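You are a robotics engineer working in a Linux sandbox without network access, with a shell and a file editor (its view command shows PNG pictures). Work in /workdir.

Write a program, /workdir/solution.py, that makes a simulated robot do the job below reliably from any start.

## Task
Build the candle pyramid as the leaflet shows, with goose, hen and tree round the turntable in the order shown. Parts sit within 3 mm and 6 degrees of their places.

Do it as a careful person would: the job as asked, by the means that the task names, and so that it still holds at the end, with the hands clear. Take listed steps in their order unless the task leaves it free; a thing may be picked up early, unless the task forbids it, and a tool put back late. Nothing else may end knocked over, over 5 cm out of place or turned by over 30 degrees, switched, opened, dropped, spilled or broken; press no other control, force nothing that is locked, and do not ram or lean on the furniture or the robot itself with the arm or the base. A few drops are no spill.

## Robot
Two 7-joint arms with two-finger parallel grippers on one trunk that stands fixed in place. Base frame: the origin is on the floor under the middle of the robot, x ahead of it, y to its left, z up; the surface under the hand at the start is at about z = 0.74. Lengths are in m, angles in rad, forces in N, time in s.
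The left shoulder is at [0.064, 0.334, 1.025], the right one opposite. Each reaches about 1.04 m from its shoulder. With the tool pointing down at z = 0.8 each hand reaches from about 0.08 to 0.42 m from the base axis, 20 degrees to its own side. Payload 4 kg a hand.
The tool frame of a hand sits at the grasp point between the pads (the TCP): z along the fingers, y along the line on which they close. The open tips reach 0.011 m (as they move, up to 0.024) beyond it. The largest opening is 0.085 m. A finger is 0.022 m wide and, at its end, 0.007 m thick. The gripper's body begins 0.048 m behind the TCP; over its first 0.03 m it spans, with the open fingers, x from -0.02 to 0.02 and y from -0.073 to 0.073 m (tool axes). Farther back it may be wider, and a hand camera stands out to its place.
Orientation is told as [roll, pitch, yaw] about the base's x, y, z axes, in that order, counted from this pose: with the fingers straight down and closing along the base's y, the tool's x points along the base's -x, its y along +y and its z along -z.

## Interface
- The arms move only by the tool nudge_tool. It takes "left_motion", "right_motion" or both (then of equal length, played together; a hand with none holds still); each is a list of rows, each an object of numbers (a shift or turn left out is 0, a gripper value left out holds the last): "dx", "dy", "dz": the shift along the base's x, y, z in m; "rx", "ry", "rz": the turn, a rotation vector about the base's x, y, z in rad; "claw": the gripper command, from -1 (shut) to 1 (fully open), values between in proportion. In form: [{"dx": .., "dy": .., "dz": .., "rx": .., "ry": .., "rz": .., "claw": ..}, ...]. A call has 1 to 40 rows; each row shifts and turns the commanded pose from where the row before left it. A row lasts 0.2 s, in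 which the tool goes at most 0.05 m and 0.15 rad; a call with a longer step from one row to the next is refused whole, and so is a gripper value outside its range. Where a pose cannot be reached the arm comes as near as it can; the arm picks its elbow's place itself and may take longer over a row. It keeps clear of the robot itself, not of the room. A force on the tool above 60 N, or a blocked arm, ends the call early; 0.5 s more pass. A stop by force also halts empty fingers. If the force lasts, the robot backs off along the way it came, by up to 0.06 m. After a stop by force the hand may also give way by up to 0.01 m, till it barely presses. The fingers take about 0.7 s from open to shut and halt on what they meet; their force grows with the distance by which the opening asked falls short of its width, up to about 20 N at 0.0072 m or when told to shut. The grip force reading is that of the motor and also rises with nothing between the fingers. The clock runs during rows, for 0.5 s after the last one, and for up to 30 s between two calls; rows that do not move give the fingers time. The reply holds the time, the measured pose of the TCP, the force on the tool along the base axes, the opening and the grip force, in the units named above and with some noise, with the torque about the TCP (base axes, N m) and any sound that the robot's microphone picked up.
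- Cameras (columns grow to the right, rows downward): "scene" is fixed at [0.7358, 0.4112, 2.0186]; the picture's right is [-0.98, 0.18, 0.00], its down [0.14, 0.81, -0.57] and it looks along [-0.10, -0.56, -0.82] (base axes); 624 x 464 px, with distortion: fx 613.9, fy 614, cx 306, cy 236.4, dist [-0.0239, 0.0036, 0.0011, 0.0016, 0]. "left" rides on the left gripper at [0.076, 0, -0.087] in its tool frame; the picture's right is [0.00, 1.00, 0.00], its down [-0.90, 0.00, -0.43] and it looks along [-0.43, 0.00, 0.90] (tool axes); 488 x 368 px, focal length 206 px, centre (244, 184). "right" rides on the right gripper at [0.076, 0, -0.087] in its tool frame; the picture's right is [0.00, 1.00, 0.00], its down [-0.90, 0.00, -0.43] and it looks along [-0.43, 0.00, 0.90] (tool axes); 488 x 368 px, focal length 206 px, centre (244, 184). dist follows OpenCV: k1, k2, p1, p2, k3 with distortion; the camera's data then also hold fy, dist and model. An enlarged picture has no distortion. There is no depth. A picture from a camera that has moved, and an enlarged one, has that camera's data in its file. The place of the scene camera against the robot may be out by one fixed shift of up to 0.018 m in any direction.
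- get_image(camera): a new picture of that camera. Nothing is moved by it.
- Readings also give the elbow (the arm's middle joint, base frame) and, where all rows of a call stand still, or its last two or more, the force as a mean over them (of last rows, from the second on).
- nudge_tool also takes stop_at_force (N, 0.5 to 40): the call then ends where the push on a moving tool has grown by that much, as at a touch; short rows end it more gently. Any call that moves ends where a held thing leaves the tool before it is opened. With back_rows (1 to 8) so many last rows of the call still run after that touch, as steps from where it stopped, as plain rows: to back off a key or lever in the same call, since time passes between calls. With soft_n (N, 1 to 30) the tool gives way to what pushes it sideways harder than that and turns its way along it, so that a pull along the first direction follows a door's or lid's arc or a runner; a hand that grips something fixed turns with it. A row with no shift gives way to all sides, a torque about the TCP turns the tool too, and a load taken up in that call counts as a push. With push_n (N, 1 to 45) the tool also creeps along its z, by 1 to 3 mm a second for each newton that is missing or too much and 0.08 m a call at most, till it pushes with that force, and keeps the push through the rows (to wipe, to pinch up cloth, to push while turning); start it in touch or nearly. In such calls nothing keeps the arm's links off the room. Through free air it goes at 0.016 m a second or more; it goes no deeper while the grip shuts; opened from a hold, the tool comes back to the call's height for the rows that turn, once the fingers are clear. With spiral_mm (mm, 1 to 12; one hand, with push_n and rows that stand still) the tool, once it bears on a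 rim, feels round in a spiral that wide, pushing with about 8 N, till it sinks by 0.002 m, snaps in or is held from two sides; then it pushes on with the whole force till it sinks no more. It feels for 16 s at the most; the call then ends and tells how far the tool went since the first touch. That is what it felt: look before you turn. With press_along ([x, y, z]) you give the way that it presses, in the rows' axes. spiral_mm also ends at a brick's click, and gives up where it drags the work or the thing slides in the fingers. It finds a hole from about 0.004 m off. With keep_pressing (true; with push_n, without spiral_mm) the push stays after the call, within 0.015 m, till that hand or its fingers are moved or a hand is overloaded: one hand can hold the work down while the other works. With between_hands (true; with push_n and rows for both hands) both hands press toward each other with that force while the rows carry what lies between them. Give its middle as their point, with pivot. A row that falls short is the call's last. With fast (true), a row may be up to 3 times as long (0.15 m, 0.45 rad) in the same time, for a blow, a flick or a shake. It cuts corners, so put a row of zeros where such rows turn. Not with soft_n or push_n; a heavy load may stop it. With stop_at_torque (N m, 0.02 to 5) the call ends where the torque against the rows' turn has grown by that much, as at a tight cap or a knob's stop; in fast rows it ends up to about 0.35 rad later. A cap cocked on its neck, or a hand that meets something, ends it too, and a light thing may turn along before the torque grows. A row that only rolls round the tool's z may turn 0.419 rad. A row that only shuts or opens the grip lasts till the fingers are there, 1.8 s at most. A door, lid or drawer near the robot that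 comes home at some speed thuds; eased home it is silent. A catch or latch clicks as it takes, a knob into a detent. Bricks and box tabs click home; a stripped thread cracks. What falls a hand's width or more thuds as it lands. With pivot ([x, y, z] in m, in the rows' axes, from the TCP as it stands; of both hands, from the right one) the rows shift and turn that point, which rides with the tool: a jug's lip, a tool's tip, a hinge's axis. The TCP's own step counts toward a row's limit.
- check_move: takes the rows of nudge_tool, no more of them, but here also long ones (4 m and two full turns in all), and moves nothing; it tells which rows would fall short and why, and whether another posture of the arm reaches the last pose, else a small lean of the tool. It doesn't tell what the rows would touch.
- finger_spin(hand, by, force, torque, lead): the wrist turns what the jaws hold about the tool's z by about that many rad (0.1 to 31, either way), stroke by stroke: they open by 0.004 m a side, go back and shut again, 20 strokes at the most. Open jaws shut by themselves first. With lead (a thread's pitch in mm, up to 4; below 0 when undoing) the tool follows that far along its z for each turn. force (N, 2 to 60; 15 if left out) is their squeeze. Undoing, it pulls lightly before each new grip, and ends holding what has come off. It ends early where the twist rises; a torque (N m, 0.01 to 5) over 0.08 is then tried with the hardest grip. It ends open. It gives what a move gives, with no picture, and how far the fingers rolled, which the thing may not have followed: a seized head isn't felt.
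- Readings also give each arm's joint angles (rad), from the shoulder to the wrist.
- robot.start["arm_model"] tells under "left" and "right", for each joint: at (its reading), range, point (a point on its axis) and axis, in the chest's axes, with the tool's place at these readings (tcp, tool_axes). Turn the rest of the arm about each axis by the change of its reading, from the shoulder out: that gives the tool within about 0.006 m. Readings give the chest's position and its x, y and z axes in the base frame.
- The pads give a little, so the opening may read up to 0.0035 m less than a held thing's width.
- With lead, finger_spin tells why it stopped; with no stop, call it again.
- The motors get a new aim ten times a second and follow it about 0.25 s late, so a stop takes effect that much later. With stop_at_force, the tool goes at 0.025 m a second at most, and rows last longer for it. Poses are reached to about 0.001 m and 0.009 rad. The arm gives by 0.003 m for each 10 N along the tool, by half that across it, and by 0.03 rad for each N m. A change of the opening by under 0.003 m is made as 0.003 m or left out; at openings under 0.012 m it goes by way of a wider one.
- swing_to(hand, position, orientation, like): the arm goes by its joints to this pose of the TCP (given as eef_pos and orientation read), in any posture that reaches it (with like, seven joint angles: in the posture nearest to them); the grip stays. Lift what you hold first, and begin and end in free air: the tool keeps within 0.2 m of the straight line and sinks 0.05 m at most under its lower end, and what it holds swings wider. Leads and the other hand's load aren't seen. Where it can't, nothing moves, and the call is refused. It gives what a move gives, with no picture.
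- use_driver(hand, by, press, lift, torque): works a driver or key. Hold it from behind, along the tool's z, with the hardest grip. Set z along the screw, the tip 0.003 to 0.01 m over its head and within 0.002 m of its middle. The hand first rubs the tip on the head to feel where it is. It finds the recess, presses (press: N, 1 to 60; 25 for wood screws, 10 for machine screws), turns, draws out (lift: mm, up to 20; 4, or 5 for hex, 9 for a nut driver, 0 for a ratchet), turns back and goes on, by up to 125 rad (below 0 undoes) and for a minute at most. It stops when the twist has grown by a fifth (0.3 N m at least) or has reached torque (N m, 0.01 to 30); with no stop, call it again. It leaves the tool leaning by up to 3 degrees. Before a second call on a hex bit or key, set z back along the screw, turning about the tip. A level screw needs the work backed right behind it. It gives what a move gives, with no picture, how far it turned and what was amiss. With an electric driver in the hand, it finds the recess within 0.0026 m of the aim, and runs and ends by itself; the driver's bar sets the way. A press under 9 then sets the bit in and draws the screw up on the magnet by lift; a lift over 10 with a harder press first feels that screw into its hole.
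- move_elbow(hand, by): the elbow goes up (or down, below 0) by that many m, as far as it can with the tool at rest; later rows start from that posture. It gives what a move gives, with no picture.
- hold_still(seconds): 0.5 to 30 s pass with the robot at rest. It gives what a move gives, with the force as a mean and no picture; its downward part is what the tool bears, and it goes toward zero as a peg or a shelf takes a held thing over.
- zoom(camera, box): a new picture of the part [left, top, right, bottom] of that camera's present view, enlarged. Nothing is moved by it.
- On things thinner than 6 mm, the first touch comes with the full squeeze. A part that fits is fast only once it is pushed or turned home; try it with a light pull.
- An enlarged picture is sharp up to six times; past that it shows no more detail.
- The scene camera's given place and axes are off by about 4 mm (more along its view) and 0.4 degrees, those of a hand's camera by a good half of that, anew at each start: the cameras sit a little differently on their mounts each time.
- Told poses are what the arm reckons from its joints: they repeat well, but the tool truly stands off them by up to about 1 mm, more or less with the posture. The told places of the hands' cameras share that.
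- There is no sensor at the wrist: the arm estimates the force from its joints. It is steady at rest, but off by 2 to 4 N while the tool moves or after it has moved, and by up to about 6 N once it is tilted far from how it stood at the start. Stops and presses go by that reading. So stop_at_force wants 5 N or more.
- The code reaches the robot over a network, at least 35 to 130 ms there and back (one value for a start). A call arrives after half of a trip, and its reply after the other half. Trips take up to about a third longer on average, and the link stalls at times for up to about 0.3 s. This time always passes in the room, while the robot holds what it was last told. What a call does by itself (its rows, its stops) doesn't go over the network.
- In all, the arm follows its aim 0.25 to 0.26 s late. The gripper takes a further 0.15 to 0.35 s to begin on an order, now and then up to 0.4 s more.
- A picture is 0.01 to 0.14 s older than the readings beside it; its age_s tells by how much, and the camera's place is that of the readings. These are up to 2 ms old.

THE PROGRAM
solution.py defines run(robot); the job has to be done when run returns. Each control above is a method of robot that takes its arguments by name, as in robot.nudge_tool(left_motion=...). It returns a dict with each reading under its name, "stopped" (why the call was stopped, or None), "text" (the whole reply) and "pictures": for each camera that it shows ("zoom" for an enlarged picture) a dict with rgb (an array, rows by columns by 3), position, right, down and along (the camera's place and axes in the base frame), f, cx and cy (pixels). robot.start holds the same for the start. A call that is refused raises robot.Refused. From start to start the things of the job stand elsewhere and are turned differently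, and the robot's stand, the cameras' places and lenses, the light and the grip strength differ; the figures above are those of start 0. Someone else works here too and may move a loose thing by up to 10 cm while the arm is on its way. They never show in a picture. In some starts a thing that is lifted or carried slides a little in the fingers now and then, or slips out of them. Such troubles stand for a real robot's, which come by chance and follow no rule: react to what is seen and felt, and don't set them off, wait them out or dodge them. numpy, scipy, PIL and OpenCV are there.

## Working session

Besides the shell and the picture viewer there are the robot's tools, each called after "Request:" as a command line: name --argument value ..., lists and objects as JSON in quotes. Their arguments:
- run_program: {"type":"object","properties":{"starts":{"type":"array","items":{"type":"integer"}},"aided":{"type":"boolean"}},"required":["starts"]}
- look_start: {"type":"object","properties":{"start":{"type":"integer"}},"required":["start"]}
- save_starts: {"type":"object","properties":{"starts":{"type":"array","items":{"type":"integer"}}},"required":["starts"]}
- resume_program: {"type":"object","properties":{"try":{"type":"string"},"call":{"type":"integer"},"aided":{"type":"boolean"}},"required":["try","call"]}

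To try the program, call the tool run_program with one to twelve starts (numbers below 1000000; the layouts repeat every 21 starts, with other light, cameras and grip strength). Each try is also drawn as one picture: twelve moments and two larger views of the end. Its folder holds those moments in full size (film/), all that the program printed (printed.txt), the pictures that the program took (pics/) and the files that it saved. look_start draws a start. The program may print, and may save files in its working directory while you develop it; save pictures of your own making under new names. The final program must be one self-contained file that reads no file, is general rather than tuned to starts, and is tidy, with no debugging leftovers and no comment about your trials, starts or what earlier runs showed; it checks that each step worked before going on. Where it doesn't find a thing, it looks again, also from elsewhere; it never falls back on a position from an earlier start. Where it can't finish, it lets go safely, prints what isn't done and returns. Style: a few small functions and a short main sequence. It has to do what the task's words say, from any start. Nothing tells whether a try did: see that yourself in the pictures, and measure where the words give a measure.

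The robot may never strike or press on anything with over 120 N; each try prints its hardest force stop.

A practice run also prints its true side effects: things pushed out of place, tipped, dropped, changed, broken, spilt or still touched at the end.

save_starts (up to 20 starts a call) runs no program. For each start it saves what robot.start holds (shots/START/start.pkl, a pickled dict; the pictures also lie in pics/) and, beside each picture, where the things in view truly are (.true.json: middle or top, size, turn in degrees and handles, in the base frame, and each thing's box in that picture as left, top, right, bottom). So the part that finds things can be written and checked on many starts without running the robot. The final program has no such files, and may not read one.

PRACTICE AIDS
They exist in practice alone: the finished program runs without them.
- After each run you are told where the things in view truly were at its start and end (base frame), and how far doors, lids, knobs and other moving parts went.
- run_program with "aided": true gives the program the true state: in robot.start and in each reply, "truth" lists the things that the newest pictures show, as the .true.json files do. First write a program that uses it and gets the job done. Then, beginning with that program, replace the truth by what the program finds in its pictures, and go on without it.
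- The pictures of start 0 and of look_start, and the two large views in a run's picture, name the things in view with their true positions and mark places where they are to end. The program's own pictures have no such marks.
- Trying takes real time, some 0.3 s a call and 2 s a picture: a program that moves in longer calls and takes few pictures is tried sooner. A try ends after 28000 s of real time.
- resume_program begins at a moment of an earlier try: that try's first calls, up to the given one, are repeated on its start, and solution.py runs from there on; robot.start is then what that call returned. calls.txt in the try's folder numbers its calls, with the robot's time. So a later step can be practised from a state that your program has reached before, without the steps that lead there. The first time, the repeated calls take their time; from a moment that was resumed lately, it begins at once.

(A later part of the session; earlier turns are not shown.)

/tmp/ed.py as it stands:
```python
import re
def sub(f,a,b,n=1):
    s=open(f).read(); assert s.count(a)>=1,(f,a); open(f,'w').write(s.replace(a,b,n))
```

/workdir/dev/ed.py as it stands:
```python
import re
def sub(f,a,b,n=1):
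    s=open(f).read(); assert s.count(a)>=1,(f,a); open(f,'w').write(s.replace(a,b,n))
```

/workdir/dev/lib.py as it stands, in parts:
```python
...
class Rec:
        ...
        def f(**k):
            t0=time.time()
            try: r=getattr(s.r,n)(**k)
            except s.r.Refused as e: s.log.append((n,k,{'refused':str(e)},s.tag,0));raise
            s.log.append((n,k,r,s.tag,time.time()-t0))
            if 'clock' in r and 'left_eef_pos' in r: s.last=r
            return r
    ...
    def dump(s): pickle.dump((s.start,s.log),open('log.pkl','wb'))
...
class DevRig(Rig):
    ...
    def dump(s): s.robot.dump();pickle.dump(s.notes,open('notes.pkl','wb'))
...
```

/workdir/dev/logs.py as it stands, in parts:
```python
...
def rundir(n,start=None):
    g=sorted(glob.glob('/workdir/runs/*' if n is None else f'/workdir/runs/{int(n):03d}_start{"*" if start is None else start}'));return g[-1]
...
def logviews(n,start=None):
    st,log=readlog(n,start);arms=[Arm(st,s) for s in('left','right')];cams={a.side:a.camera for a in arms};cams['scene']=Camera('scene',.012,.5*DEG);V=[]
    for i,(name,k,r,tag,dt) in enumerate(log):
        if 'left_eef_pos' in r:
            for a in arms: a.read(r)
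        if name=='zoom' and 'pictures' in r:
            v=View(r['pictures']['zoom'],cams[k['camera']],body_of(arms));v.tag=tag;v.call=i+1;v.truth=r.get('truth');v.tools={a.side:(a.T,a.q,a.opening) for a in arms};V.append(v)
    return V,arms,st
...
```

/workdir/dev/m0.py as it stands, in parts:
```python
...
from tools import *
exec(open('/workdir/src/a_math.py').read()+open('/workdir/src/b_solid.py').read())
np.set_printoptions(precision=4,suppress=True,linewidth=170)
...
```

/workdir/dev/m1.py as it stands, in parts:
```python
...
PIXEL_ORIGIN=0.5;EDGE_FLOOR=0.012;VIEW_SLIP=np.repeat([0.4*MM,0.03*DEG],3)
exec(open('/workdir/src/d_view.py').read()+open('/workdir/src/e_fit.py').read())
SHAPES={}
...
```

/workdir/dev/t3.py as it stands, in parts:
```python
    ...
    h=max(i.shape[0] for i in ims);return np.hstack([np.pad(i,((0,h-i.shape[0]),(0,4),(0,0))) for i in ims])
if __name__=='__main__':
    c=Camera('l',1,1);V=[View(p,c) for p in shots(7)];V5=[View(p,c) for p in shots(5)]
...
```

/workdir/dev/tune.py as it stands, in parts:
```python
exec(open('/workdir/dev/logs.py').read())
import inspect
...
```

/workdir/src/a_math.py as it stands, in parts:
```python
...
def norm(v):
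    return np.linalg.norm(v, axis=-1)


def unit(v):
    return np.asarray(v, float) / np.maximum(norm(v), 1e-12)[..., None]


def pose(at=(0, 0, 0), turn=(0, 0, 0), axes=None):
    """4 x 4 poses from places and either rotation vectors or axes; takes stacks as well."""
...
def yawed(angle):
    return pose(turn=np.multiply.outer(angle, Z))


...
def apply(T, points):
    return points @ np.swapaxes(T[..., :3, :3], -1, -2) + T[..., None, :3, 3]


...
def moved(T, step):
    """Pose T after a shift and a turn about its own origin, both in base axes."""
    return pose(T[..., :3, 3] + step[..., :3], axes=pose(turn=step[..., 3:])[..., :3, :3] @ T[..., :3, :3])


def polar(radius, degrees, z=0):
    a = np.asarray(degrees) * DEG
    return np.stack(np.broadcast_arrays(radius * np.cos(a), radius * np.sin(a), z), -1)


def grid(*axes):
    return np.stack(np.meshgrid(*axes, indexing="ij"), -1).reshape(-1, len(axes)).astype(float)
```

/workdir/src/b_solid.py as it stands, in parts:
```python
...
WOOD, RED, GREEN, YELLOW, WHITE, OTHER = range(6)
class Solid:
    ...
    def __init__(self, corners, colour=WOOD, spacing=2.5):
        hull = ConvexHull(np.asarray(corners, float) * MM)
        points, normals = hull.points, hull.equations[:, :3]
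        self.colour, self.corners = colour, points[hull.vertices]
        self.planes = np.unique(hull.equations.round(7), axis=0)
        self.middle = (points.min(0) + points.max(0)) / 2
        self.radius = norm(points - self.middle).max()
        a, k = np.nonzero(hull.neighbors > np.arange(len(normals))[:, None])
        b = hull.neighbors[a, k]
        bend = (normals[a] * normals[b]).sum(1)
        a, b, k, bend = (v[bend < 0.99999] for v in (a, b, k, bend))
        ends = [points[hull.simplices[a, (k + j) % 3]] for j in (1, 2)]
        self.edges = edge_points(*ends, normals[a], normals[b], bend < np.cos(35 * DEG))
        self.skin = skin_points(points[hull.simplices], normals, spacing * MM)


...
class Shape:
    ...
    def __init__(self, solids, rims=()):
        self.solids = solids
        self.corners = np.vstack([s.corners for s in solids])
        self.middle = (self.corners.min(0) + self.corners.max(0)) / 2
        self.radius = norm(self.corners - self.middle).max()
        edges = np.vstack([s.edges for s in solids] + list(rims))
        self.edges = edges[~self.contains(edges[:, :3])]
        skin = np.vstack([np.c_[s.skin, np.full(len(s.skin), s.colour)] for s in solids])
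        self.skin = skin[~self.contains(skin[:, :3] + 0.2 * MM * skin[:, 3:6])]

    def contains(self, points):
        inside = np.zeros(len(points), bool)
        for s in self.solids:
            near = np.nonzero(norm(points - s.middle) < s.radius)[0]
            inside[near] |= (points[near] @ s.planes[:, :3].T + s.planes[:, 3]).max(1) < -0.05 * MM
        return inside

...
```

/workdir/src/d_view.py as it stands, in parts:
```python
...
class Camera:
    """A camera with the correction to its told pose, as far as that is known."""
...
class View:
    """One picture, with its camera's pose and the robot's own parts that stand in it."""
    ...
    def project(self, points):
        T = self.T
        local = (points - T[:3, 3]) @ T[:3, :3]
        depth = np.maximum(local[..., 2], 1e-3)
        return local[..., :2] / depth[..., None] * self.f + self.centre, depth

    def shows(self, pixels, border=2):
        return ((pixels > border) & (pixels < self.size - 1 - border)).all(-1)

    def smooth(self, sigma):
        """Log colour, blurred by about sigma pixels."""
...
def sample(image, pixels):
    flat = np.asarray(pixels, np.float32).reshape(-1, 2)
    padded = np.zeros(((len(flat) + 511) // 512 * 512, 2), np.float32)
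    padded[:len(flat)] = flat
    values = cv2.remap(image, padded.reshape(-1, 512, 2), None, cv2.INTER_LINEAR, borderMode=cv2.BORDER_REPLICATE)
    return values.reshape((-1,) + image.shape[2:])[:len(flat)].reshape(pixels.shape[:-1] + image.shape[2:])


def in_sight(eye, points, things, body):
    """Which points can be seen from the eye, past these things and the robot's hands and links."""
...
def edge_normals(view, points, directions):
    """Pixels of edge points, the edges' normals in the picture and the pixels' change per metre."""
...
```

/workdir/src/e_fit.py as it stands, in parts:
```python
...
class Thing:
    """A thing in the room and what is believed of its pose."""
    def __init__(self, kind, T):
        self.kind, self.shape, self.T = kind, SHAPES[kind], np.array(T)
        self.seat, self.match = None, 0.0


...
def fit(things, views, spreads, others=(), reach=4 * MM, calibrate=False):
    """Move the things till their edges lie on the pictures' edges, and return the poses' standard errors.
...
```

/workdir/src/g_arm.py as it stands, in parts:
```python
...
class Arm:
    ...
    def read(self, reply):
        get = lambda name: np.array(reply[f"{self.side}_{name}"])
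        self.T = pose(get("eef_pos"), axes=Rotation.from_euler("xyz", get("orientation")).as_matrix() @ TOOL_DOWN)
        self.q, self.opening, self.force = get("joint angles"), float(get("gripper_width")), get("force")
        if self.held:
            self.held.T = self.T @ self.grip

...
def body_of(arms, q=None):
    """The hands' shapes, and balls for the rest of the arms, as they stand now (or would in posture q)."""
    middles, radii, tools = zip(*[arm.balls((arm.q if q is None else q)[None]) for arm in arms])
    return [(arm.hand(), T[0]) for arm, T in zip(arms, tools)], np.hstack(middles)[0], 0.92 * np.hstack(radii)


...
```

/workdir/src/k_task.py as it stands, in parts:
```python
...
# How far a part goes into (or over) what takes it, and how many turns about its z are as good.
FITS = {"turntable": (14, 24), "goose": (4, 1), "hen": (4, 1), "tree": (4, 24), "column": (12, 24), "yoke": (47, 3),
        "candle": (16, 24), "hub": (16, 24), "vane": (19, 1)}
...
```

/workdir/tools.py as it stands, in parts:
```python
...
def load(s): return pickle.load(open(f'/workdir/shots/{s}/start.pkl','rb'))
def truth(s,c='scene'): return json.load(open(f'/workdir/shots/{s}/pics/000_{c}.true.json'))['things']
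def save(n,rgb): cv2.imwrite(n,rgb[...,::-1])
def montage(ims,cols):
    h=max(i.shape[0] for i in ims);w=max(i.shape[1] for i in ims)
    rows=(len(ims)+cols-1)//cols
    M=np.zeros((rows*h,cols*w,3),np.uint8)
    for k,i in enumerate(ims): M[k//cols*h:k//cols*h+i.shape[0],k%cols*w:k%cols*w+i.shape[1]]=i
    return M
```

View /workdir/tmp/m.png

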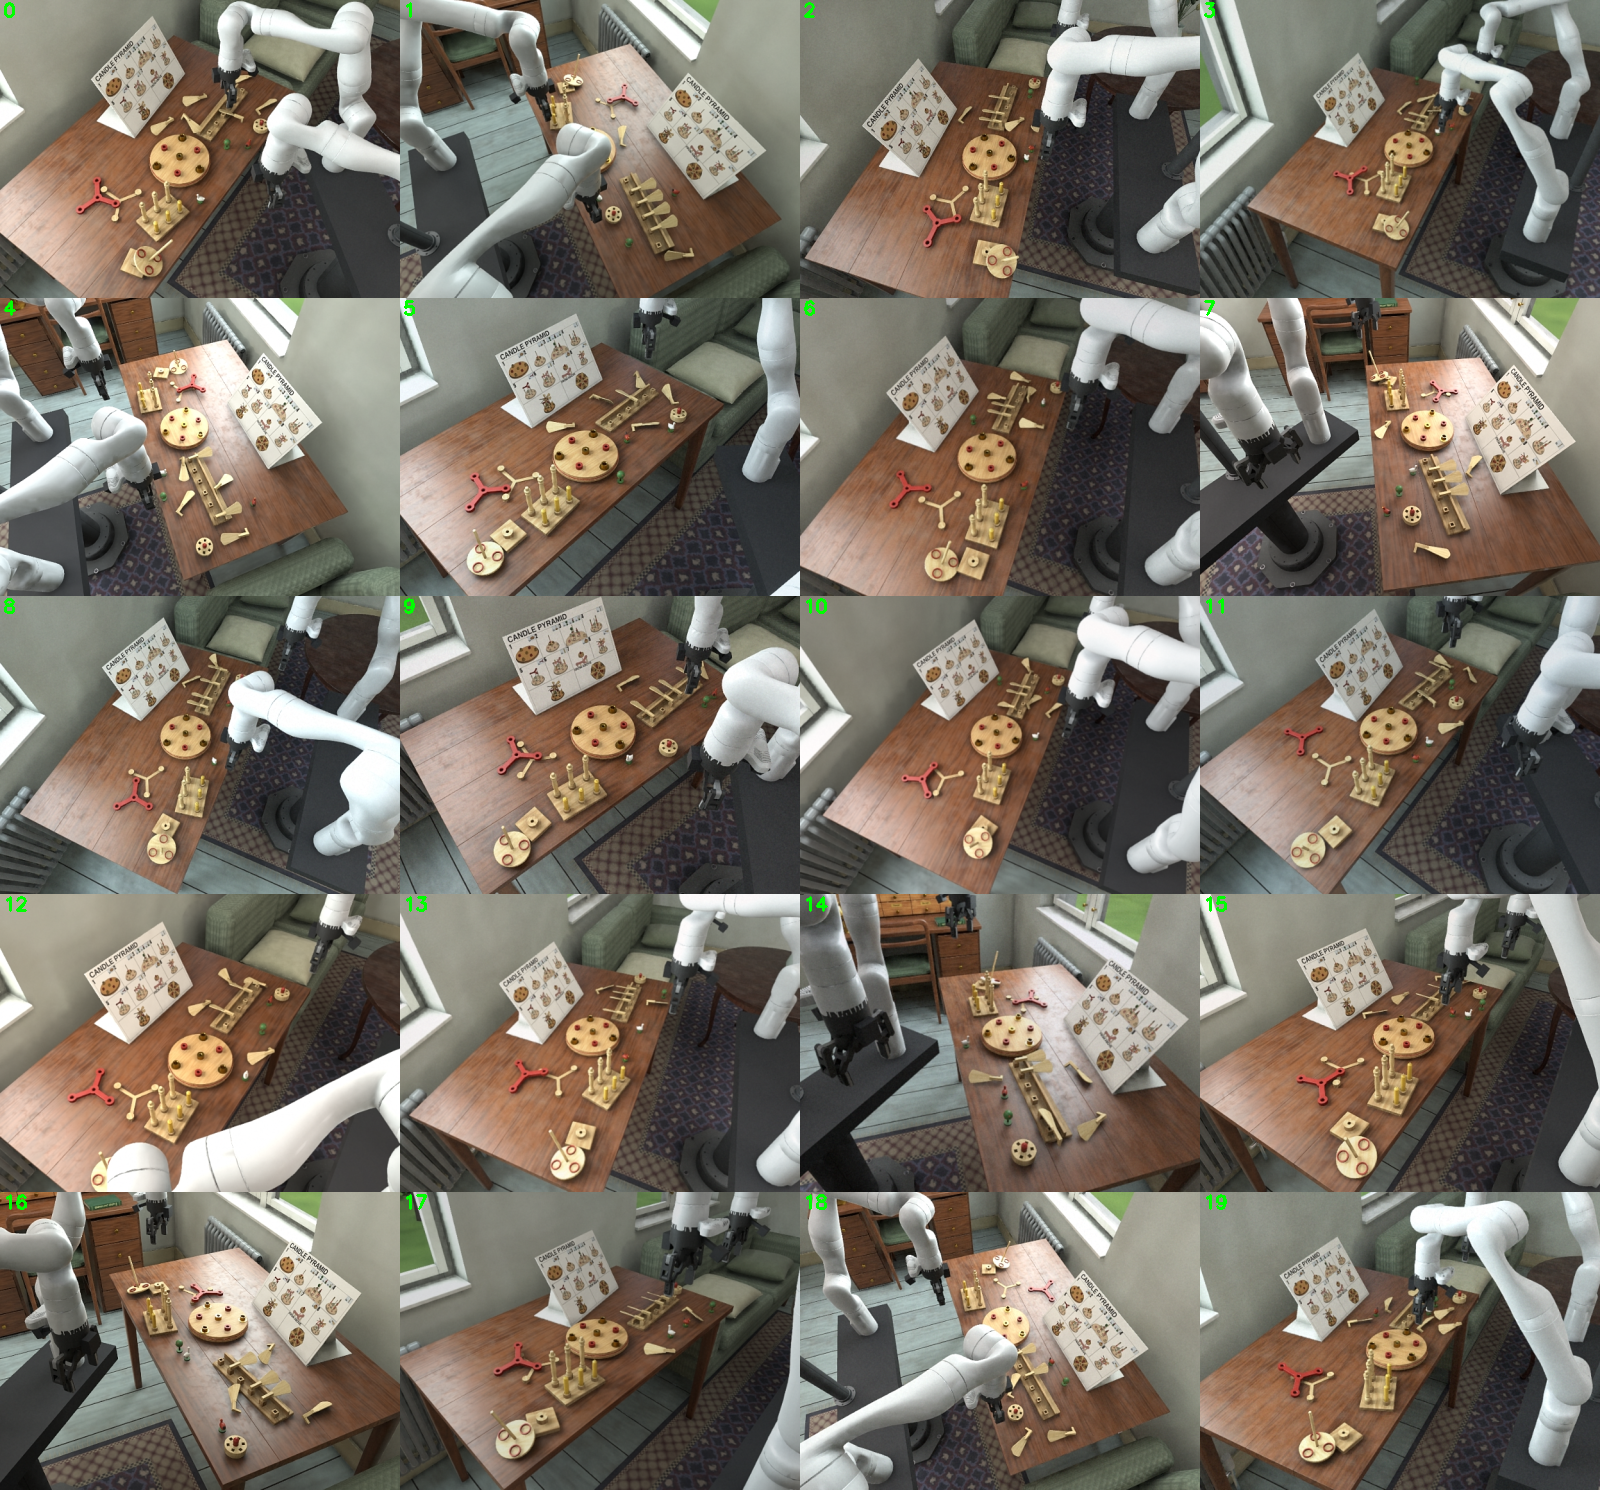

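```bash
cd /workdir; cat > dev/col1.py <<'EOF'
exec(open('/workdir/dev/logs.py').read())
def noted(n,s):
    V,arms,st=logviews(n,s);N=pickle.load(open(rundir(n,s)+'/notes.pkl','rb'))
    for nt in N:
        for k in nt['views']:
            v=V[k];v.camera.fix=nt['fix'][v.camera.name];yield v,[Thing(a,T) for a,T in nt['things']],nt
if __name__=='__main__':
  rng=np.random.default_rng(0);D={}
  for n,s in[(10,2),(10,23),(9,44)]:
    for i,(v,W,nt) in enumerate(noted(n,s)):
        if i>200 or ('measure' in nt['line'] and i%4): continue
        im=cv2.GaussianBlur(v.rgb.astype(np.float32),(0,0),1);eye=v.T[:3,3]
        for t in W:
            if t.kind=='leaflet': continue
            sk=t.shape.skin[rng.choice(len(t.shape.skin),150)];P=apply(t.T,sk[:,:3]);nn=sk[:,3:6]@t.T[:3,:3].T
            px=v.project(P)[0];ok=v.shows(px)&((unit(eye-P)*nn).sum(1)>.5)
            if ok.sum()<3: continue
            ok[ok]=in_sight(eye,P[ok],W,v.body)
            if ok.any():
              for c,rgb in zip(sk[ok,6],sample(im,px[ok])): D.setdefault((s,v.camera.name,int(c)),[]).append(rgb)
        P=np.c_[rng.uniform(.53,.9,3000),rng.uniform(-.45,.6,3000),np.full(3000,.74)];px=v.project(P)[0];ok=v.shows(px)
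        if ok.sum()>3:
            ok[np.nonzero(ok)[0][150:]]=False;ok[ok]=in_sight(eye,P[ok],W,v.body)
            if ok.any(): D.setdefault((s,v.camera.name,9),[]).extend(sample(im,px[ok]))
  pickle.dump(D,open('/workdir/tmp/col.pkl','wb'))
  ims=[]
  for s in(2,23,44):
    for cam in('left','right','scene'):
        im=np.full((330,440,3),30,np.uint8);f=lambda u,v:(int(110+u*220),int(270-v*220))
        cv2.line(im,f(-1,0),f(2,0),(90,90,90));cv2.line(im,f(0,-1),f(0,2),(90,90,90))
        for c,col in[(9,(120,120,255)),(0,(255,170,60)),(1,(255,0,0)),(2,(0,255,0)),(3,(255,255,0)),(4,(255,255,255))]:
            a=np.array(D.get((s,cam,c),np.zeros((0,3))))[:100000];a=a[rng.permutation(len(a))[:1200]];L=np.log(a+8)
            for u,v in zip(L[:,0]-L[:,1],L[:,1]-L[:,2]): cv2.circle(im,f(u,v),0,col,-1)
        cv2.putText(im,f'{s} {cam}',(3,14),0,.5,(255,255,255));ims.append(im)
  save('/workdir/tmp/m.png',montage(ims,3))
EOF
time python3 dev/col1.py
```

```text
real	0m8.791s
user	0m8.649s
sys	0m0.636s
```

View /workdir/tmp/m.png

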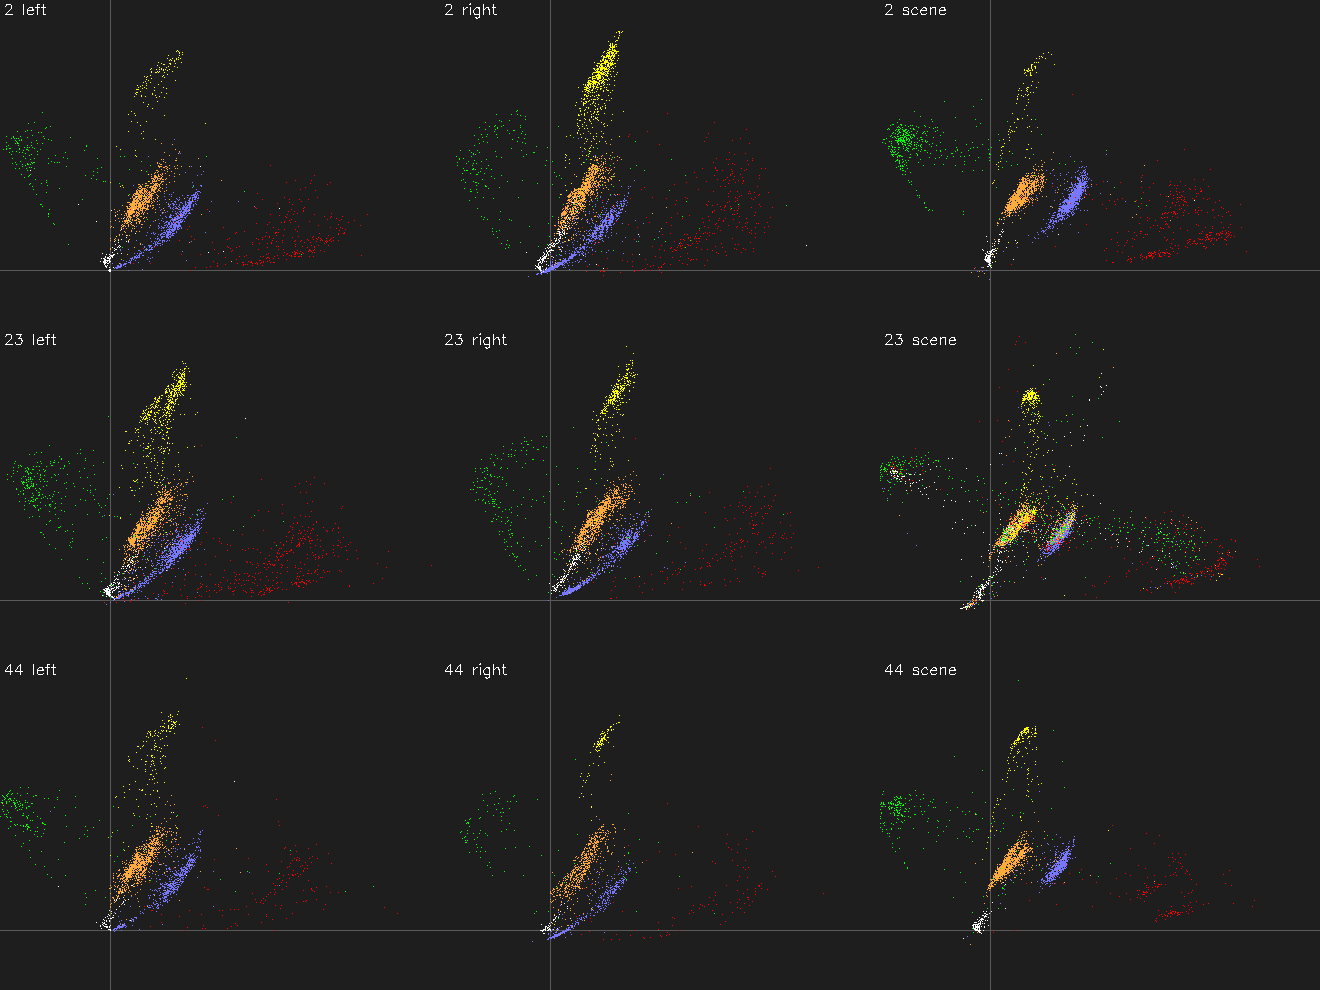

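```bash
cd /workdir; cat > dev/col2.py <<'EOF'
exec(open('/workdir/dev/logs.py').read())
for s in range(20):
    st=load(s);b=[t for t in truth(s) if t['name']=='pyramid base']
    if not b: print(s,'no base');continue
    c=np.array(b[0]['centre']);out=[]
    for cam in('scene','left','right'):
        v=View(st['pictures'][cam],Camera(cam,0,0));L=np.log(cv2.GaussianBlur(v.rgb.astype(np.float32),(0,0),1)+8);uv=L[...,:2]-L[...,1:]
        r=[]
        for R,z in((.045,.77),(.15,.74)):
            P=polar(R,np.arange(0,360,5),z)+c*[1,1,0];px=v.project(P)[0];ok=v.shows(px)
            r.append(np.median(sample(uv,px[ok]),0) if ok.sum()>30 else np.array([np.nan]*2))
        m=(norm(uv)<.2)&(L[...,1]>np.log(120))&(v.rgb.max(2)<250);w=np.median(uv[m],0) if m.sum()>100 else np.array([np.nan]*2)
        d=lambda a:a[1]-1.3*a[0]
        out.append(f'{r[0][0]:5.2f} {r[0][1]:5.2f} d {d(r[0]):5.2f} tab {d(r[1]):5.2f} w {w[0]:5.2f} {w[1]:5.2f}')
    print(f'{s:2d}',' | '.join(out))
EOF
python3 dev/col2.py; grep calib runs/010_start*/notes.txt runs/009*/printed.txt
```

```text
 0  0.20  0.39 d  0.13 tab -0.15 w  0.00  0.09 |  0.16  0.35 d  0.14 tab -0.00 w -0.05  0.05 |  0.14  0.27 d  0.08 tab -0.04 w  0.03  0.04
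 1 -0.05  0.02 d  0.08 tab  0.02 w -0.03  0.06 |  0.13  0.32 d  0.16 tab -0.09 w -0.12  0.01 |  0.05  0.20 d  0.14 tab -0.04 w -0.05  0.07
 2  0.21  0.39 d  0.12 tab -0.14 w -0.01  0.07 |  0.17  0.33 d  0.10 tab -0.15 w -0.08  0.02 |  0.03  0.15 d  0.11 tab  0.04 w -0.04  0.04
 3  0.17  0.37 d  0.15 tab -0.10 w -0.04  0.05 |  0.17  0.32 d  0.10 tab -0.07 w -0.08  0.03 |  0.02  0.11 d  0.09 tab -0.05 w -0.02  0.03
 4  0.02  0.25 d  0.22 tab -0.03 w -0.03  0.07 |  0.11  0.30 d  0.17 tab  0.01 w -0.11  0.04 |  0.00  0.06 d  0.06 tab -0.03 w -0.02  0.03
 5  0.15  0.34 d  0.14 tab -0.14 w -0.03  0.05 |   nan   nan d   nan tab   nan w -0.04  0.05 |  0.08  0.21 d  0.11 tab -0.12 w -0.01  0.03
 6  0.21  0.38 d  0.12 tab -0.17 w  0.01  0.08 |  0.18  0.32 d  0.08 tab -0.16 w -0.05  0.04 |  0.04  0.13 d  0.08 tab -0.05 w -0.04  0.05
 7  0.11  0.26 d  0.11 tab -0.04 w  0.02  0.07 |  0.19  0.33 d  0.08 tab -0.15 w  0.07  0.02 |   nan   nan d   nan tab   nan w -0.07  0.04
 8  0.18  0.37 d  0.14 tab -0.15 w -0.04  0.05 |  0.11  0.28 d  0.14 tab -0.13 w -0.08  0.03 |  0.05  0.11 d  0.05 tab -0.03 w -0.05  0.04
 9  0.20  0.36 d  0.10 tab -0.16 w  0.01  0.05 |  0.15  0.31 d  0.11 tab  0.06 w -0.10  0.02 |  0.03  0.20 d  0.16 tab -0.06 w -0.08  0.03
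10  0.21  0.37 d  0.09 tab -0.18 w  0.01  0.05 |  0.18  0.30 d  0.07 tab -0.12 w -0.06  0.00 |  0.07  0.14 d  0.05 tab -0.08 w  0.02  0.05
11  0.15  0.33 d  0.13 tab -0.15 w -0.03  0.04 |  0.12  0.28 d  0.13 tab -0.11 w -0.10  0.00 |  0.01  0.21 d  0.19 tab -0.05 w -0.06  0.03
12  0.24  0.42 d  0.10 tab -0.19 w  0.03  0.10 |   nan   nan d   nan tab  0.09 w -0.11  0.02 |  0.04  0.16 d  0.10 tab -0.00 w -0.02  0.04
13  0.20  0.38 d  0.12 tab -0.16 w  0.00  0.08 |  0.14  0.31 d  0.13 tab -0.13 w -0.08  0.03 |  0.02  0.11 d  0.08 tab  0.02 w -0.04  0.07
14  0.11  0.23 d  0.09 tab -0.03 w  0.00  0.04 |  0.15  0.42 d  0.22 tab -0.05 w -0.01  0.11 |   nan   nan d   nan tab   nan w  0.01  0.06
15  0.21  0.38 d  0.11 tab -0.16 w  0.01  0.08 |  0.08  0.26 d  0.16 tab -0.11 w -0.06 -0.00 |  0.04  0.10 d  0.04 tab -0.05 w  0.02  0.05
16  0.11  0.23 d  0.08 tab -0.04 w  0.01  0.07 |  0.21  0.39 d  0.11 tab -0.17 w  0.12  0.07 |   nan   nan d   nan tab   nan w -0.01  0.07
17  0.19  0.37 d  0.12 tab -0.09 w -0.01  0.07 |  0.16  0.33 d  0.12 tab -0.05 w -0.07  0.04 |  0.05  0.15 d  0.08 tab -0.03 w  0.01  0.06
18  0.11  0.26 d  0.12 tab -0.03 w -0.00  0.05 |  0.10  0.28 d  0.15 tab -0.09 w -0.09  0.02 | -0.00  0.07 d  0.08 tab -0.01 w -0.01  0.07
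19  0.18  0.37 d  0.14 tab -0.10 w -0.02  0.06 |  0.18  0.36 d  0.13 tab -0.13 w -0.08  0.04 |  0.08  0.21 d  0.10 tab -0.04 w -0.03  0.04
runs/010_start2/notes.txt:17 t=29 c=3 calib base(0.83) v0,1,2,3,4,5,6 [2.1 0.7 1.4 | -0.1 -0.1 -0.1] [-0.4 -3.5 3.4 | -0.0 -0.2 -0.2] [-10.6 4.3 3.1 | -0.0 0.1 0.3]
runs/010_start23/notes.txt:18 t=31 c=3 calib base(0.80) v0,1,2,3,4,5,6 [1.4 2.7 -2.0 | 0.1 0.2 0.1] [2.3 0.8 0.1 | -0.1 0.1 0.3] [1.5 0.7 -7.1 | -0.0 0.2 0.0]
runs/010_start44/notes.txt:18 t=30 c=3 calib base(0.84) v0,1,2,3,4,5,6 [-0.5 1.6 0.2 | 0.1 -0.1 -0.0] [1.4 -1.6 5.9 | -0.2 -0.1 -0.2] [7.3 -10.4 9.1 | -0.1 0.0 0.3]
runs/009_start2/printed.txt:17 t=29 calib base(0.83) v0,1,2,3,4,5,6 [1.9 0.7 1.4 | -0.1 -0.0 -0.1] [-0.6 -3.3 3.3 | 0.0 -0.1 -0.2] [-10.0 4.4 3.1 | -0.0 0.1 0.2]
runs/009_start23/printed.txt:18 t=31 calib base(0.81) v0,1,2,3,4,5,6 [1.5 2.6 -1.9 | 0.1 0.2 0.1] [1.8 1.5 0.4 | 0.1 0.2 0.2] [8.3 1.9 -5.5 | 0.0 0.1 0.1]
runs/009_start44/printed.txt:18 t=31 calib base(0.84) v0,1,2,3,4,5,6 [-0.4 1.7 0.1 | 0.1 -0.1 -0.0] [1.4 -1.4 5.9 | -0.2 -0.1 -0.2] [7.8 -10.3 9.1 | -0.1 0.0 0.3]
```

```bash
cd /workdir; cat > src/f_find.py <<'EOF'


# ---------------------------------------------------------------- finding things

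def colour_maps(rgb):
    """How much each pixel looks like wood, red, green, yellow and white (0 to 1)."""
    level = np.log(cv2.GaussianBlur(rgb.astype(np.float32), (0, 0), 0.9) + 8)
    u, v, light = level[..., 0] - level[..., 1], level[..., 1] - level[..., 2], level[..., 1]
    soft = lambda *margins: np.clip(0.5 + np.min(margins, 0) / 0.08, 0, 1)
    return np.stack([soft(v - 1.3 * u - 0.025, v - 0.14, u + 0.1, light - 3.6),
                     soft((u - v - 0.24) / 2),
                     soft(-u - 0.16, v - 0.08),
                     soft(v - 0.55 - 0.4 * u, v - 1.3 * u - 0.2, u + 0.1, (light - 4.3) / 3),
                     soft(0.1 - abs(u), 0.22 - abs(v), v - 1.3 * u + 0.02, (light - 4.7) / 3)], -1)
EOF
cat > dev/col3.py <<'EOF'
exec(open('/workdir/dev/logs.py').read())
PAL=np.array([[230,170,80],[255,0,0],[0,220,0],[0,60,200],[130,130,130]])
def paint(rgb): return np.clip(colour_maps(rgb)@PAL,0,255).astype(np.uint8)
if __name__=='__main__':
    V,_,_=logviews(8);P=[load(14)['pictures']['scene']['rgb'],load(4)['pictures']['scene']['rgb'],load(8)['pictures']['right']['rgb'],V[21].rgb,V[25].rgb,V[19].rgb]
    ims=[cv2.resize(f(p),(400,300),interpolation=cv2.INTER_AREA) for p in P for f in(lambda x:x,paint)]
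    save('/workdir/tmp/m.png',montage(ims,4))
EOF
python3 dev/col3.py
```

```text
(no output)
```

View /workdir/tmp/m.png

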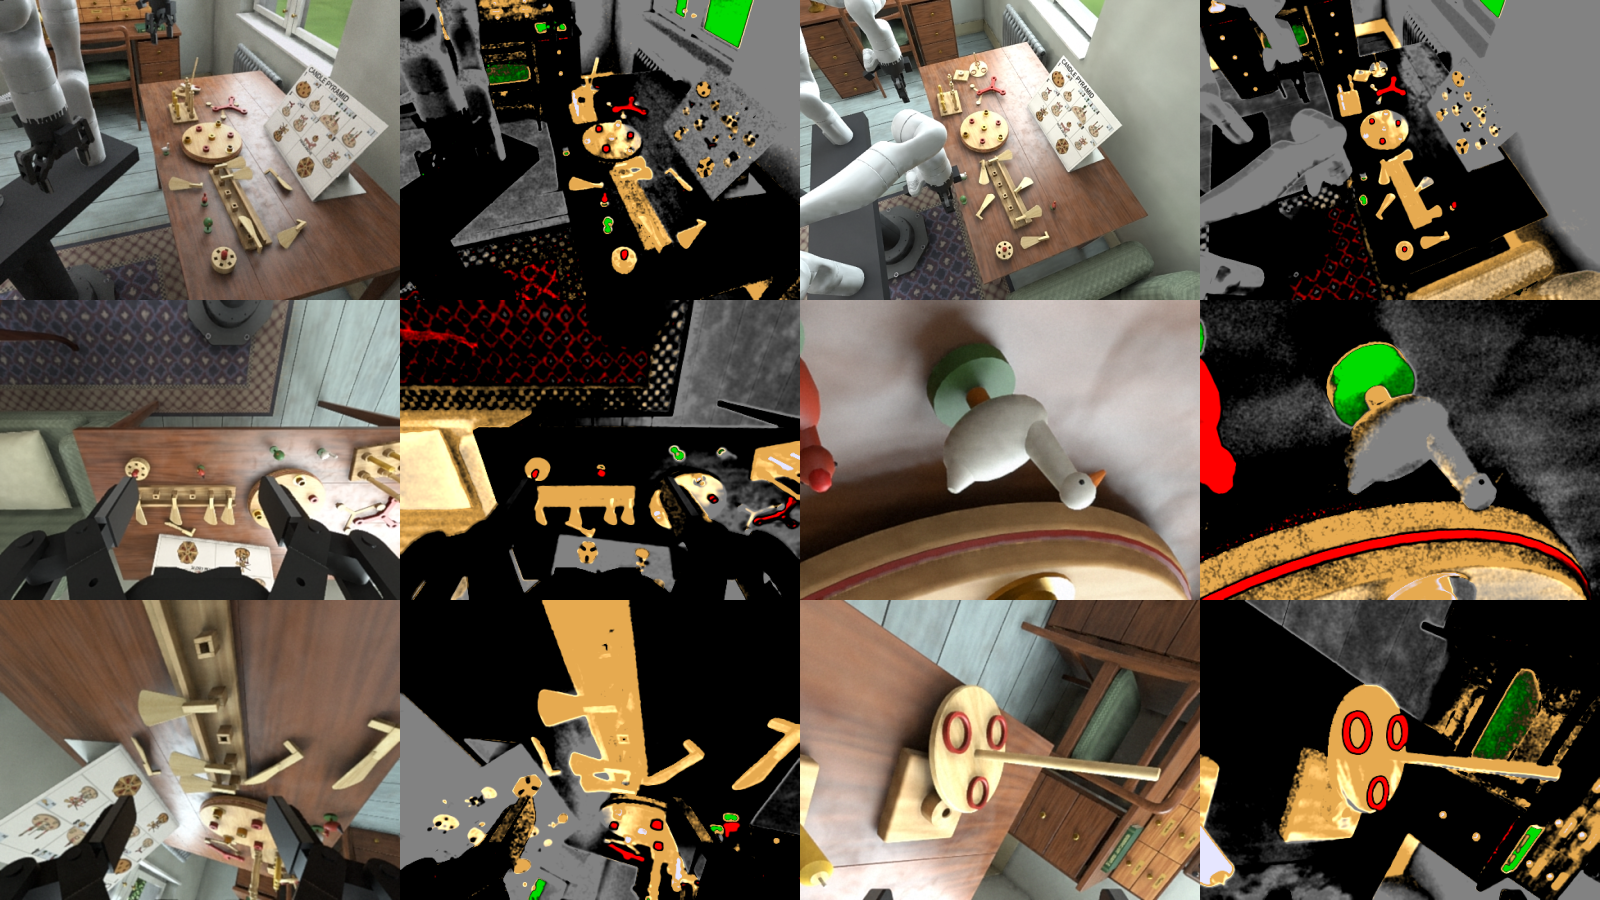

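```bash
cd /workdir; cat > src/f_find.py <<'EOF'


# ---------------------------------------------------------------- finding things

# Which way is up, in a part's own frame, when it lies at rest. Whatever is not listed stands flat.
BIRD_RESTS = (Z, Z, Y, -Y, (1, 0, 0.15), (-0.6, 0, -0.1))
RESTS = {"turntable": (Z, (0.31, 0, 0.95), (0.95, 0, -0.33)), "yoke": (Z,), "column": (X, Z), "candle": (X, Z),
         "hub": (Z, Z, X, (0.67, 0, -0.74)), "tree": (Z, X), "goose": BIRD_RESTS, "hen": BIRD_RESTS,
         "vane": ((0, -0.91, 0.42), (0.14, -0.99, 0.06), (-0.19, -0.6, 0.78), (-0.08, 0.53, -0.85), (0, 0.9, -0.3))}
FLAT = np.array([5 * MM, 5 * MM, 0.3 * MM, 0.1 * DEG, 0.1 * DEG, 8 * DEG])
FREE = np.repeat([5 * MM, 8 * DEG], 3)


def colour_maps(rgb):
    """How much each pixel looks like wood, red, green, yellow and white (0 to 1)."""
    level = np.log(cv2.GaussianBlur(rgb.astype(np.float32), (0, 0), 0.9) + 8)
    u, v, light = level[..., 0] - level[..., 1], level[..., 1] - level[..., 2], level[..., 1]
    soft = lambda *margins: np.clip(0.5 + np.min(margins, 0) / 0.08, 0, 1)
    return np.stack([soft(v - 1.3 * u - 0.025, v - 0.14, u + 0.1, light - 3.6),
                     soft((u - v - 0.24) / 2),
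                     soft(-u - 0.16, v - 0.08),
                     soft(v - 0.55 - 0.4 * u, v - 1.3 * u - 0.2, u + 0.1, (light - 4.3) / 3),
                     soft(0.1 - abs(u), 0.22 - abs(v), v - 1.3 * u + 0.02, (light - 4.7) / 3)], -1)


def shadow(view, shapes, balls=(), margin=1):
    """The pixels that these shapes (each with its pose) and balls cover."""
    mask = np.zeros(view.rgb.shape[:2], np.uint8)
    for solid, T in ((solid, T) for shape, T in shapes for solid in shape.solids):
        pixels, depth = view.project(apply(T, solid.corners))
        if depth.min() > 0.008:
            cv2.fillConvexPoly(mask, cv2.convexHull(np.round(pixels).astype(np.int32)), 1)
    for middle, radius in balls:
        pixel, depth = view.project(middle)
        if depth > radius + 0.02:
            cv2.circle(mask, np.round(pixel).astype(int).tolist(), int(1.1 * radius * view.f / depth), 1, -1)
    return cv2.dilate(mask, np.ones((2 * margin + 1,) * 2, np.uint8)) > 0


def votes_of(view, things):
    """Each pixel's vote on each colour: 100 for, -100 against, -1 on a known thing, 0 where it cannot tell."""
    if "votes" not in view.cache:
        maps, (hands, *balls) = colour_maps(view.rgb), view.body
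        doubt = 0.6 * maps.max(-1, keepdims=True) * (1 - maps)
        votes = np.round(50 * (2 * maps - 1 + doubt)).astype(np.int8) * 2 | 1
        votes[shadow(view, hands, zip(*balls), 4)] = 0
        view.cache["votes"] = votes
    votes = view.cache["votes"].copy()
    votes[shadow(view, [(t.shape, t.T) for t in things]) & (votes[..., 0] != 0)] = -1
    return np.pad(votes, ((1, 1), (1, 1), (0, 0)))


@functools.cache
def probes_of(kind, count=110):
    """Rows of place, normal and colour: points on a kind's skin, and points in the air just round it."""
    shape, rng = SHAPES[kind], np.random.default_rng(0)
    skin = shape.skin[shape.skin[:, 6] != OTHER]
    chance = np.bincount(skin[:, 6].astype(int))[skin[:, 6].astype(int)] ** -0.35
    inner = skin[rng.choice(len(skin), count, p=chance / chance.sum())]
    tree, offset = cKDTree(shape.skin[:, :3]), 2.5 * MM + 0.04 * shape.radius
    air = skin[rng.choice(len(skin), 8000), :3] + 2 * offset * unit(rng.normal(size=(8000, 3)))
    far, nearest = tree.query(air)
    nearest, out = shape.skin[nearest], unit(air - shape.skin[nearest, :3])
    usable = (far > offset) & ~shape.contains(air) & (nearest[:, 6] != OTHER)
    return inner, np.c_[nearest[:, :3] + offset * out, out, nearest[:, 6]][usable][:count]


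class Evidence:
    """What some pictures tell by their colours, apart from the things that are known already."""

    def __init__(self, views, things):
        self.views, self.votes = views, [votes_of(view, things) for view in views]

    def read(self, k, points, colours):
        pixels = np.clip(self.views[k].project(points)[0] + 1.5, 0, self.views[k].size + 1).astype(int)
        return self.votes[k][pixels[..., 1], pixels[..., 0], colours] / np.float32(100)

    def at(self, points, colour):
        """The pictures' mean vote on a colour at these points."""
        votes = np.array([self.read(k, points, colour) for k in range(len(self.views))])
        return votes.sum(0) / ((votes != 0).sum(0) + 0.3)

    def score(self, kind, poses, count=None):
        """How well each pose of a kind fills out a patch of its colours, with none to spare (1 at best)."""
        sums = np.zeros((2, 2, len(poses)))
        middles = apply(poses, SHAPES[kind].middle[None])[:, 0]
        for k, view in enumerate(self.views):
            i = np.nonzero(view.shows(view.project(middles)[0], -20))[0]
            to_eye = (unit(view.T[:3, 3] - middles[i])[:, None] @ poses[i, :3, :3])[:, 0]
            for outer, probes in enumerate(probes_of(kind)):
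                probes = probes[:count]
                votes = self.read(k, apply(poses[i], probes[:, :3]), probes[:, 6].astype(int))
                facing = to_eye @ probes[:, 3:6].T
                weights = (np.maximum(1 - abs(facing) / 0.5, 0) if outer else np.maximum(facing, 0)) * (votes != 0)
                sums[outer][:, i] += (weights * (np.maximum(votes, 0) if outer else votes)).mean(1), weights.mean(1)
        inside, outside = sums[:, 0] / (sums[:, 1] + [[0.08], [0.01]])
        return inside - 0.7 * outside


def heights(kind, poses):
    """How high the lowest point of a kind lies in each of these poses."""
    return (poses[:, 2, :3] @ SHAPES[kind].hull.T).min(1) + poses[:, 2, 3]


def guesses(kind, evidence, table, centre, radius, count=40000):
    """Random poses at rest or leaning, each with the bulk of the thing where its colour is seen."""
    rng, core, loose = np.random.default_rng(0), SHAPES[kind].core, kind in RESTS
    step = max(4 * MM, radius / 110)
    span = np.arange(-radius, radius, step)
    cells = grid(span, span, np.arange(0, 0.045, 0.012) * loose + (0.006 if loose else core.middle[2])) + [*centre[:2], table]
    cells = np.unique(cells[norm(cells[:, :2] - centre[:2]) < radius], axis=0)
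    votes = evidence.at(cells, core.colour)
    if votes.max() <= 0:
        return np.empty((0, 4, 4))
    cells = cells[rng.choice(len(cells), count, p=np.maximum(votes, 0) ** 3 / (np.maximum(votes, 0) ** 3).sum())]
    ups = rng.choice(unit(RESTS.get(kind, [Z])), count)
    ups = unit(ups + loose * rng.normal(size=ups.shape) * rng.choice([0.02, 0.1, 0.25], (count, 1)))
    poses = yawed(rng.uniform(0, 2 * np.pi, count)) @ pose(turn=unit(np.cross(ups, Z)) * np.arccos(ups[:, 2:]))
    poses = pose(cells + rng.uniform(-step, step, cells.shape) / 2) @ poses @ pose(-core.middle)
    lift = heights(kind, poses) - table
    poses[:, 2, 3] -= np.where(loose & (rng.random(count) < 0.3), np.minimum(lift, 0), lift)
    return poses


def distinct(kind, poses, scores, count, apart):
    """The best poses that lie at least so far apart."""
    marks, kept = apply(poses, probes_of(kind)[0][:25, :3]), []
    for i in np.argsort(-scores)[:40 * count]:
        if len(kept) < count and all(norm(marks[i][:, None] - marks[k]).min(1).mean() > apart for k in kept):
            kept.append(i)
    return poses[kept]


def climb(kind, evidence, poses, table):
    """Let each pose climb to the best score near it by random steps; returns poses and scores."""
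    rng, middle, every = np.random.default_rng(0), SHAPES[kind].core.middle, np.arange(len(poses))
    freedom = np.repeat([1, 1 / SHAPES[kind].radius], 3) * (1 if kind in RESTS else np.array([1, 1, 0, 0, 0, 1]))
    for size in np.geomspace(7 * MM, 1 * MM, 9):
        steps = rng.normal(size=(len(poses), 30, 6)) * size * freedom * (rng.random((len(poses), 30, 6)) < 0.6)
        steps[:, 0] = 0
        tries = (moved((poses @ pose(middle))[:, None], steps) @ pose(-middle)).reshape(-1, 4, 4)
        lift = heights(kind, tries) - table
        tries[:, 2, 3] -= np.minimum(lift, 0)
        scores = (evidence.score(kind, tries) - 2 * np.clip(lift, 0, 0.03)).reshape(len(poses), -1)
        poses = tries.reshape(len(poses), -1, 4, 4)[every, scores.argmax(1)]
    return poses, scores.max(1)


def best_spin(thing, views):
    """Turn a round thing about its z till the rims of its holes lie on edges in the pictures."""
    poses, rims = thing.T @ yawed(np.arange(0, 360, 2) * DEG), thing.shape.rims
    total = np.zeros(len(poses))
    for view in views:
        if (view.T[:3, 3] - thing.T[:3, 3]) @ thing.T[:3, 2] > 0:
            pixels, normals, _ = edge_normals(view, apply(poses, rims[:, :3]), rims[:, 3:6] @ poses[:, :3, :3].transpose(0, 2, 1))
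            change = sample(view.smooth(1.1), pixels + 1.5 * normals) - sample(view.smooth(1.1), pixels - 1.5 * normals)
            total += (np.minimum(norm(change), 0.25) * view.shows(pixels)).sum(1)
    thing.T = poses[total.argmax()]


def views_of(point, views, count=5):
    """The views that show a point largest."""
    seen = [view for view in views if view.shows(view.project(point)[0], 8)]
    return sorted(seen, key=lambda view: view.project(point)[1] / view.f)[:count]


def judge(kind, poses, evidence, things):
    """Fit a thing to the edges from each of these poses; returns the one that the pictures bear out best."""
    best = None
    for T in poses:
        thing = Thing(kind, T)
        views = views_of(apply(T, thing.shape.middle[None])[0], evidence.views)
        fit([thing], views, [FREE if kind in RESTS else FLAT], things, 3 * MM + 0.02 * thing.shape.radius)
        if kind in ("turntable", "hub"):
            best_spin(thing, views)
            fit([thing], views, [FREE], things, 2 * MM)
        thing.score = thing.match + evidence.score(kind, thing.T[None])[0]
        if not best or thing.score > best.score:
            best = thing
    return best


def find(kind, views, things, table, centre, radius, hints=()):
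    """The likeliest thing of a kind within radius of a place, apart from the known things; or None."""
    evidence = Evidence(views, things)
    poses = guesses(kind, evidence, table, centre, radius)
    if len(poses):
        poses = poses[np.argsort(-evidence.score(kind, poses, 20))[:2000]]
        poses, scores = climb(kind, evidence, distinct(kind, poses, evidence.score(kind, poses), 24, 3 * MM), table)
        good = scores > scores.max() - 0.15
        poses = distinct(kind, poses[good], scores[good], 5, 2 * MM)
    return judge(kind, [*hints, *poses], evidence, things)
EOF
python3 - <<'EOF'
exec(open('/workdir/dev/ed.py').read())
f='/workdir/src/b_solid.py'
sub(f,"        self.colour, self.corners = colour, points[hull.vertices]\n","        self.colour, self.corners, self.volume = colour, points[hull.vertices], hull.volume\n")
sub(f,"""        self.solids = solids
        self.corners = np.vstack([s.corners for s in solids])
""","""        self.solids, self.core = solids, max(solids, key=lambda s: s.volume)
        self.corners, self.rims = np.vstack([s.corners for s in solids]), np.vstack([np.empty((0, 14)), *rims])
        self.hull = self.corners[ConvexHull(self.corners).vertices]
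""")
sub(f,"[s.edges for s in solids] + list(rims))","[s.edges for s in solids] + [self.rims])")
sub('/workdir/src/e_fit.py',"self.seat, self.match = None, 0.0","self.seat, self.match, self.score = None, 0.0, 0.0")
EOF
cat > dev/g1.py <<'EOF'
exec(open('/workdir/dev/logs.py').read())
for s in range(20):
    st=load(s);arms=[Arm(st,k) for k in('left','right')];t0=time.time()
    V=[View(st['pictures'][c],Camera(c,0,0),body_of(arms)) for c in('scene',)]
    b=find('base',V,[],.74,np.array([.55,0,0]),.9);tr=[t for t in truth(s) if t['name']=='pyramid base']
    print(s,f'{b.score:.2f} {b.match:.2f}',tr and ((b.T[:2,3]-tr[0]['centre'][:2])*1000).round(),tr and round((np.arctan2(b.T[1,0],b.T[0,0])/DEG-tr[0]['yaw']+60)%120-60),round(time.time()-t0,1))
EOF
python3 dev/g1.py
```

```text
0 1.13 0.50 [1. 5.] 5 1.3
1 0.68 0.37 [-49. 345.] -47 1.2
2 1.09 0.50 [ -4. -18.] 6 1.1
3 1.14 0.62 [ -7. -13.] 0 1.2
4 1.07 0.46 [-3. 20.] 7 1.1
5 1.00 0.45 [ -1. -11.] -1 1.2
6 1.15 0.60 [-3. -2.] 1 1.1
7 0.88 0.39 [-10.  20.] -31 1.2
8 0.99 0.37 [-31. -13.] -20 1.1
9 1.14 0.52 [  8. -19.] 7 0.8
10 1.05 0.59 [ 7. -6.] 1 1.0
11 1.12 0.63 [8. 3.] 0 1.0
12 1.14 0.53 [-15.  -7.] 7 1.0
13 1.17 0.63 [-3. -8.] 1 1.0
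14 0.77 0.39 [-15.   1.] -1 1.0
15 0.97 0.52 [5. 8.] 0 1.0
16 0.82 0.37 [14. 11.] -33 1.0
17 0.93 0.52 [-14.  -3.] -45 1.0
18 1.19 0.69 [14. -0.] -3 0.9
19 0.89 0.47 [18.  2.] 14 1.0
```

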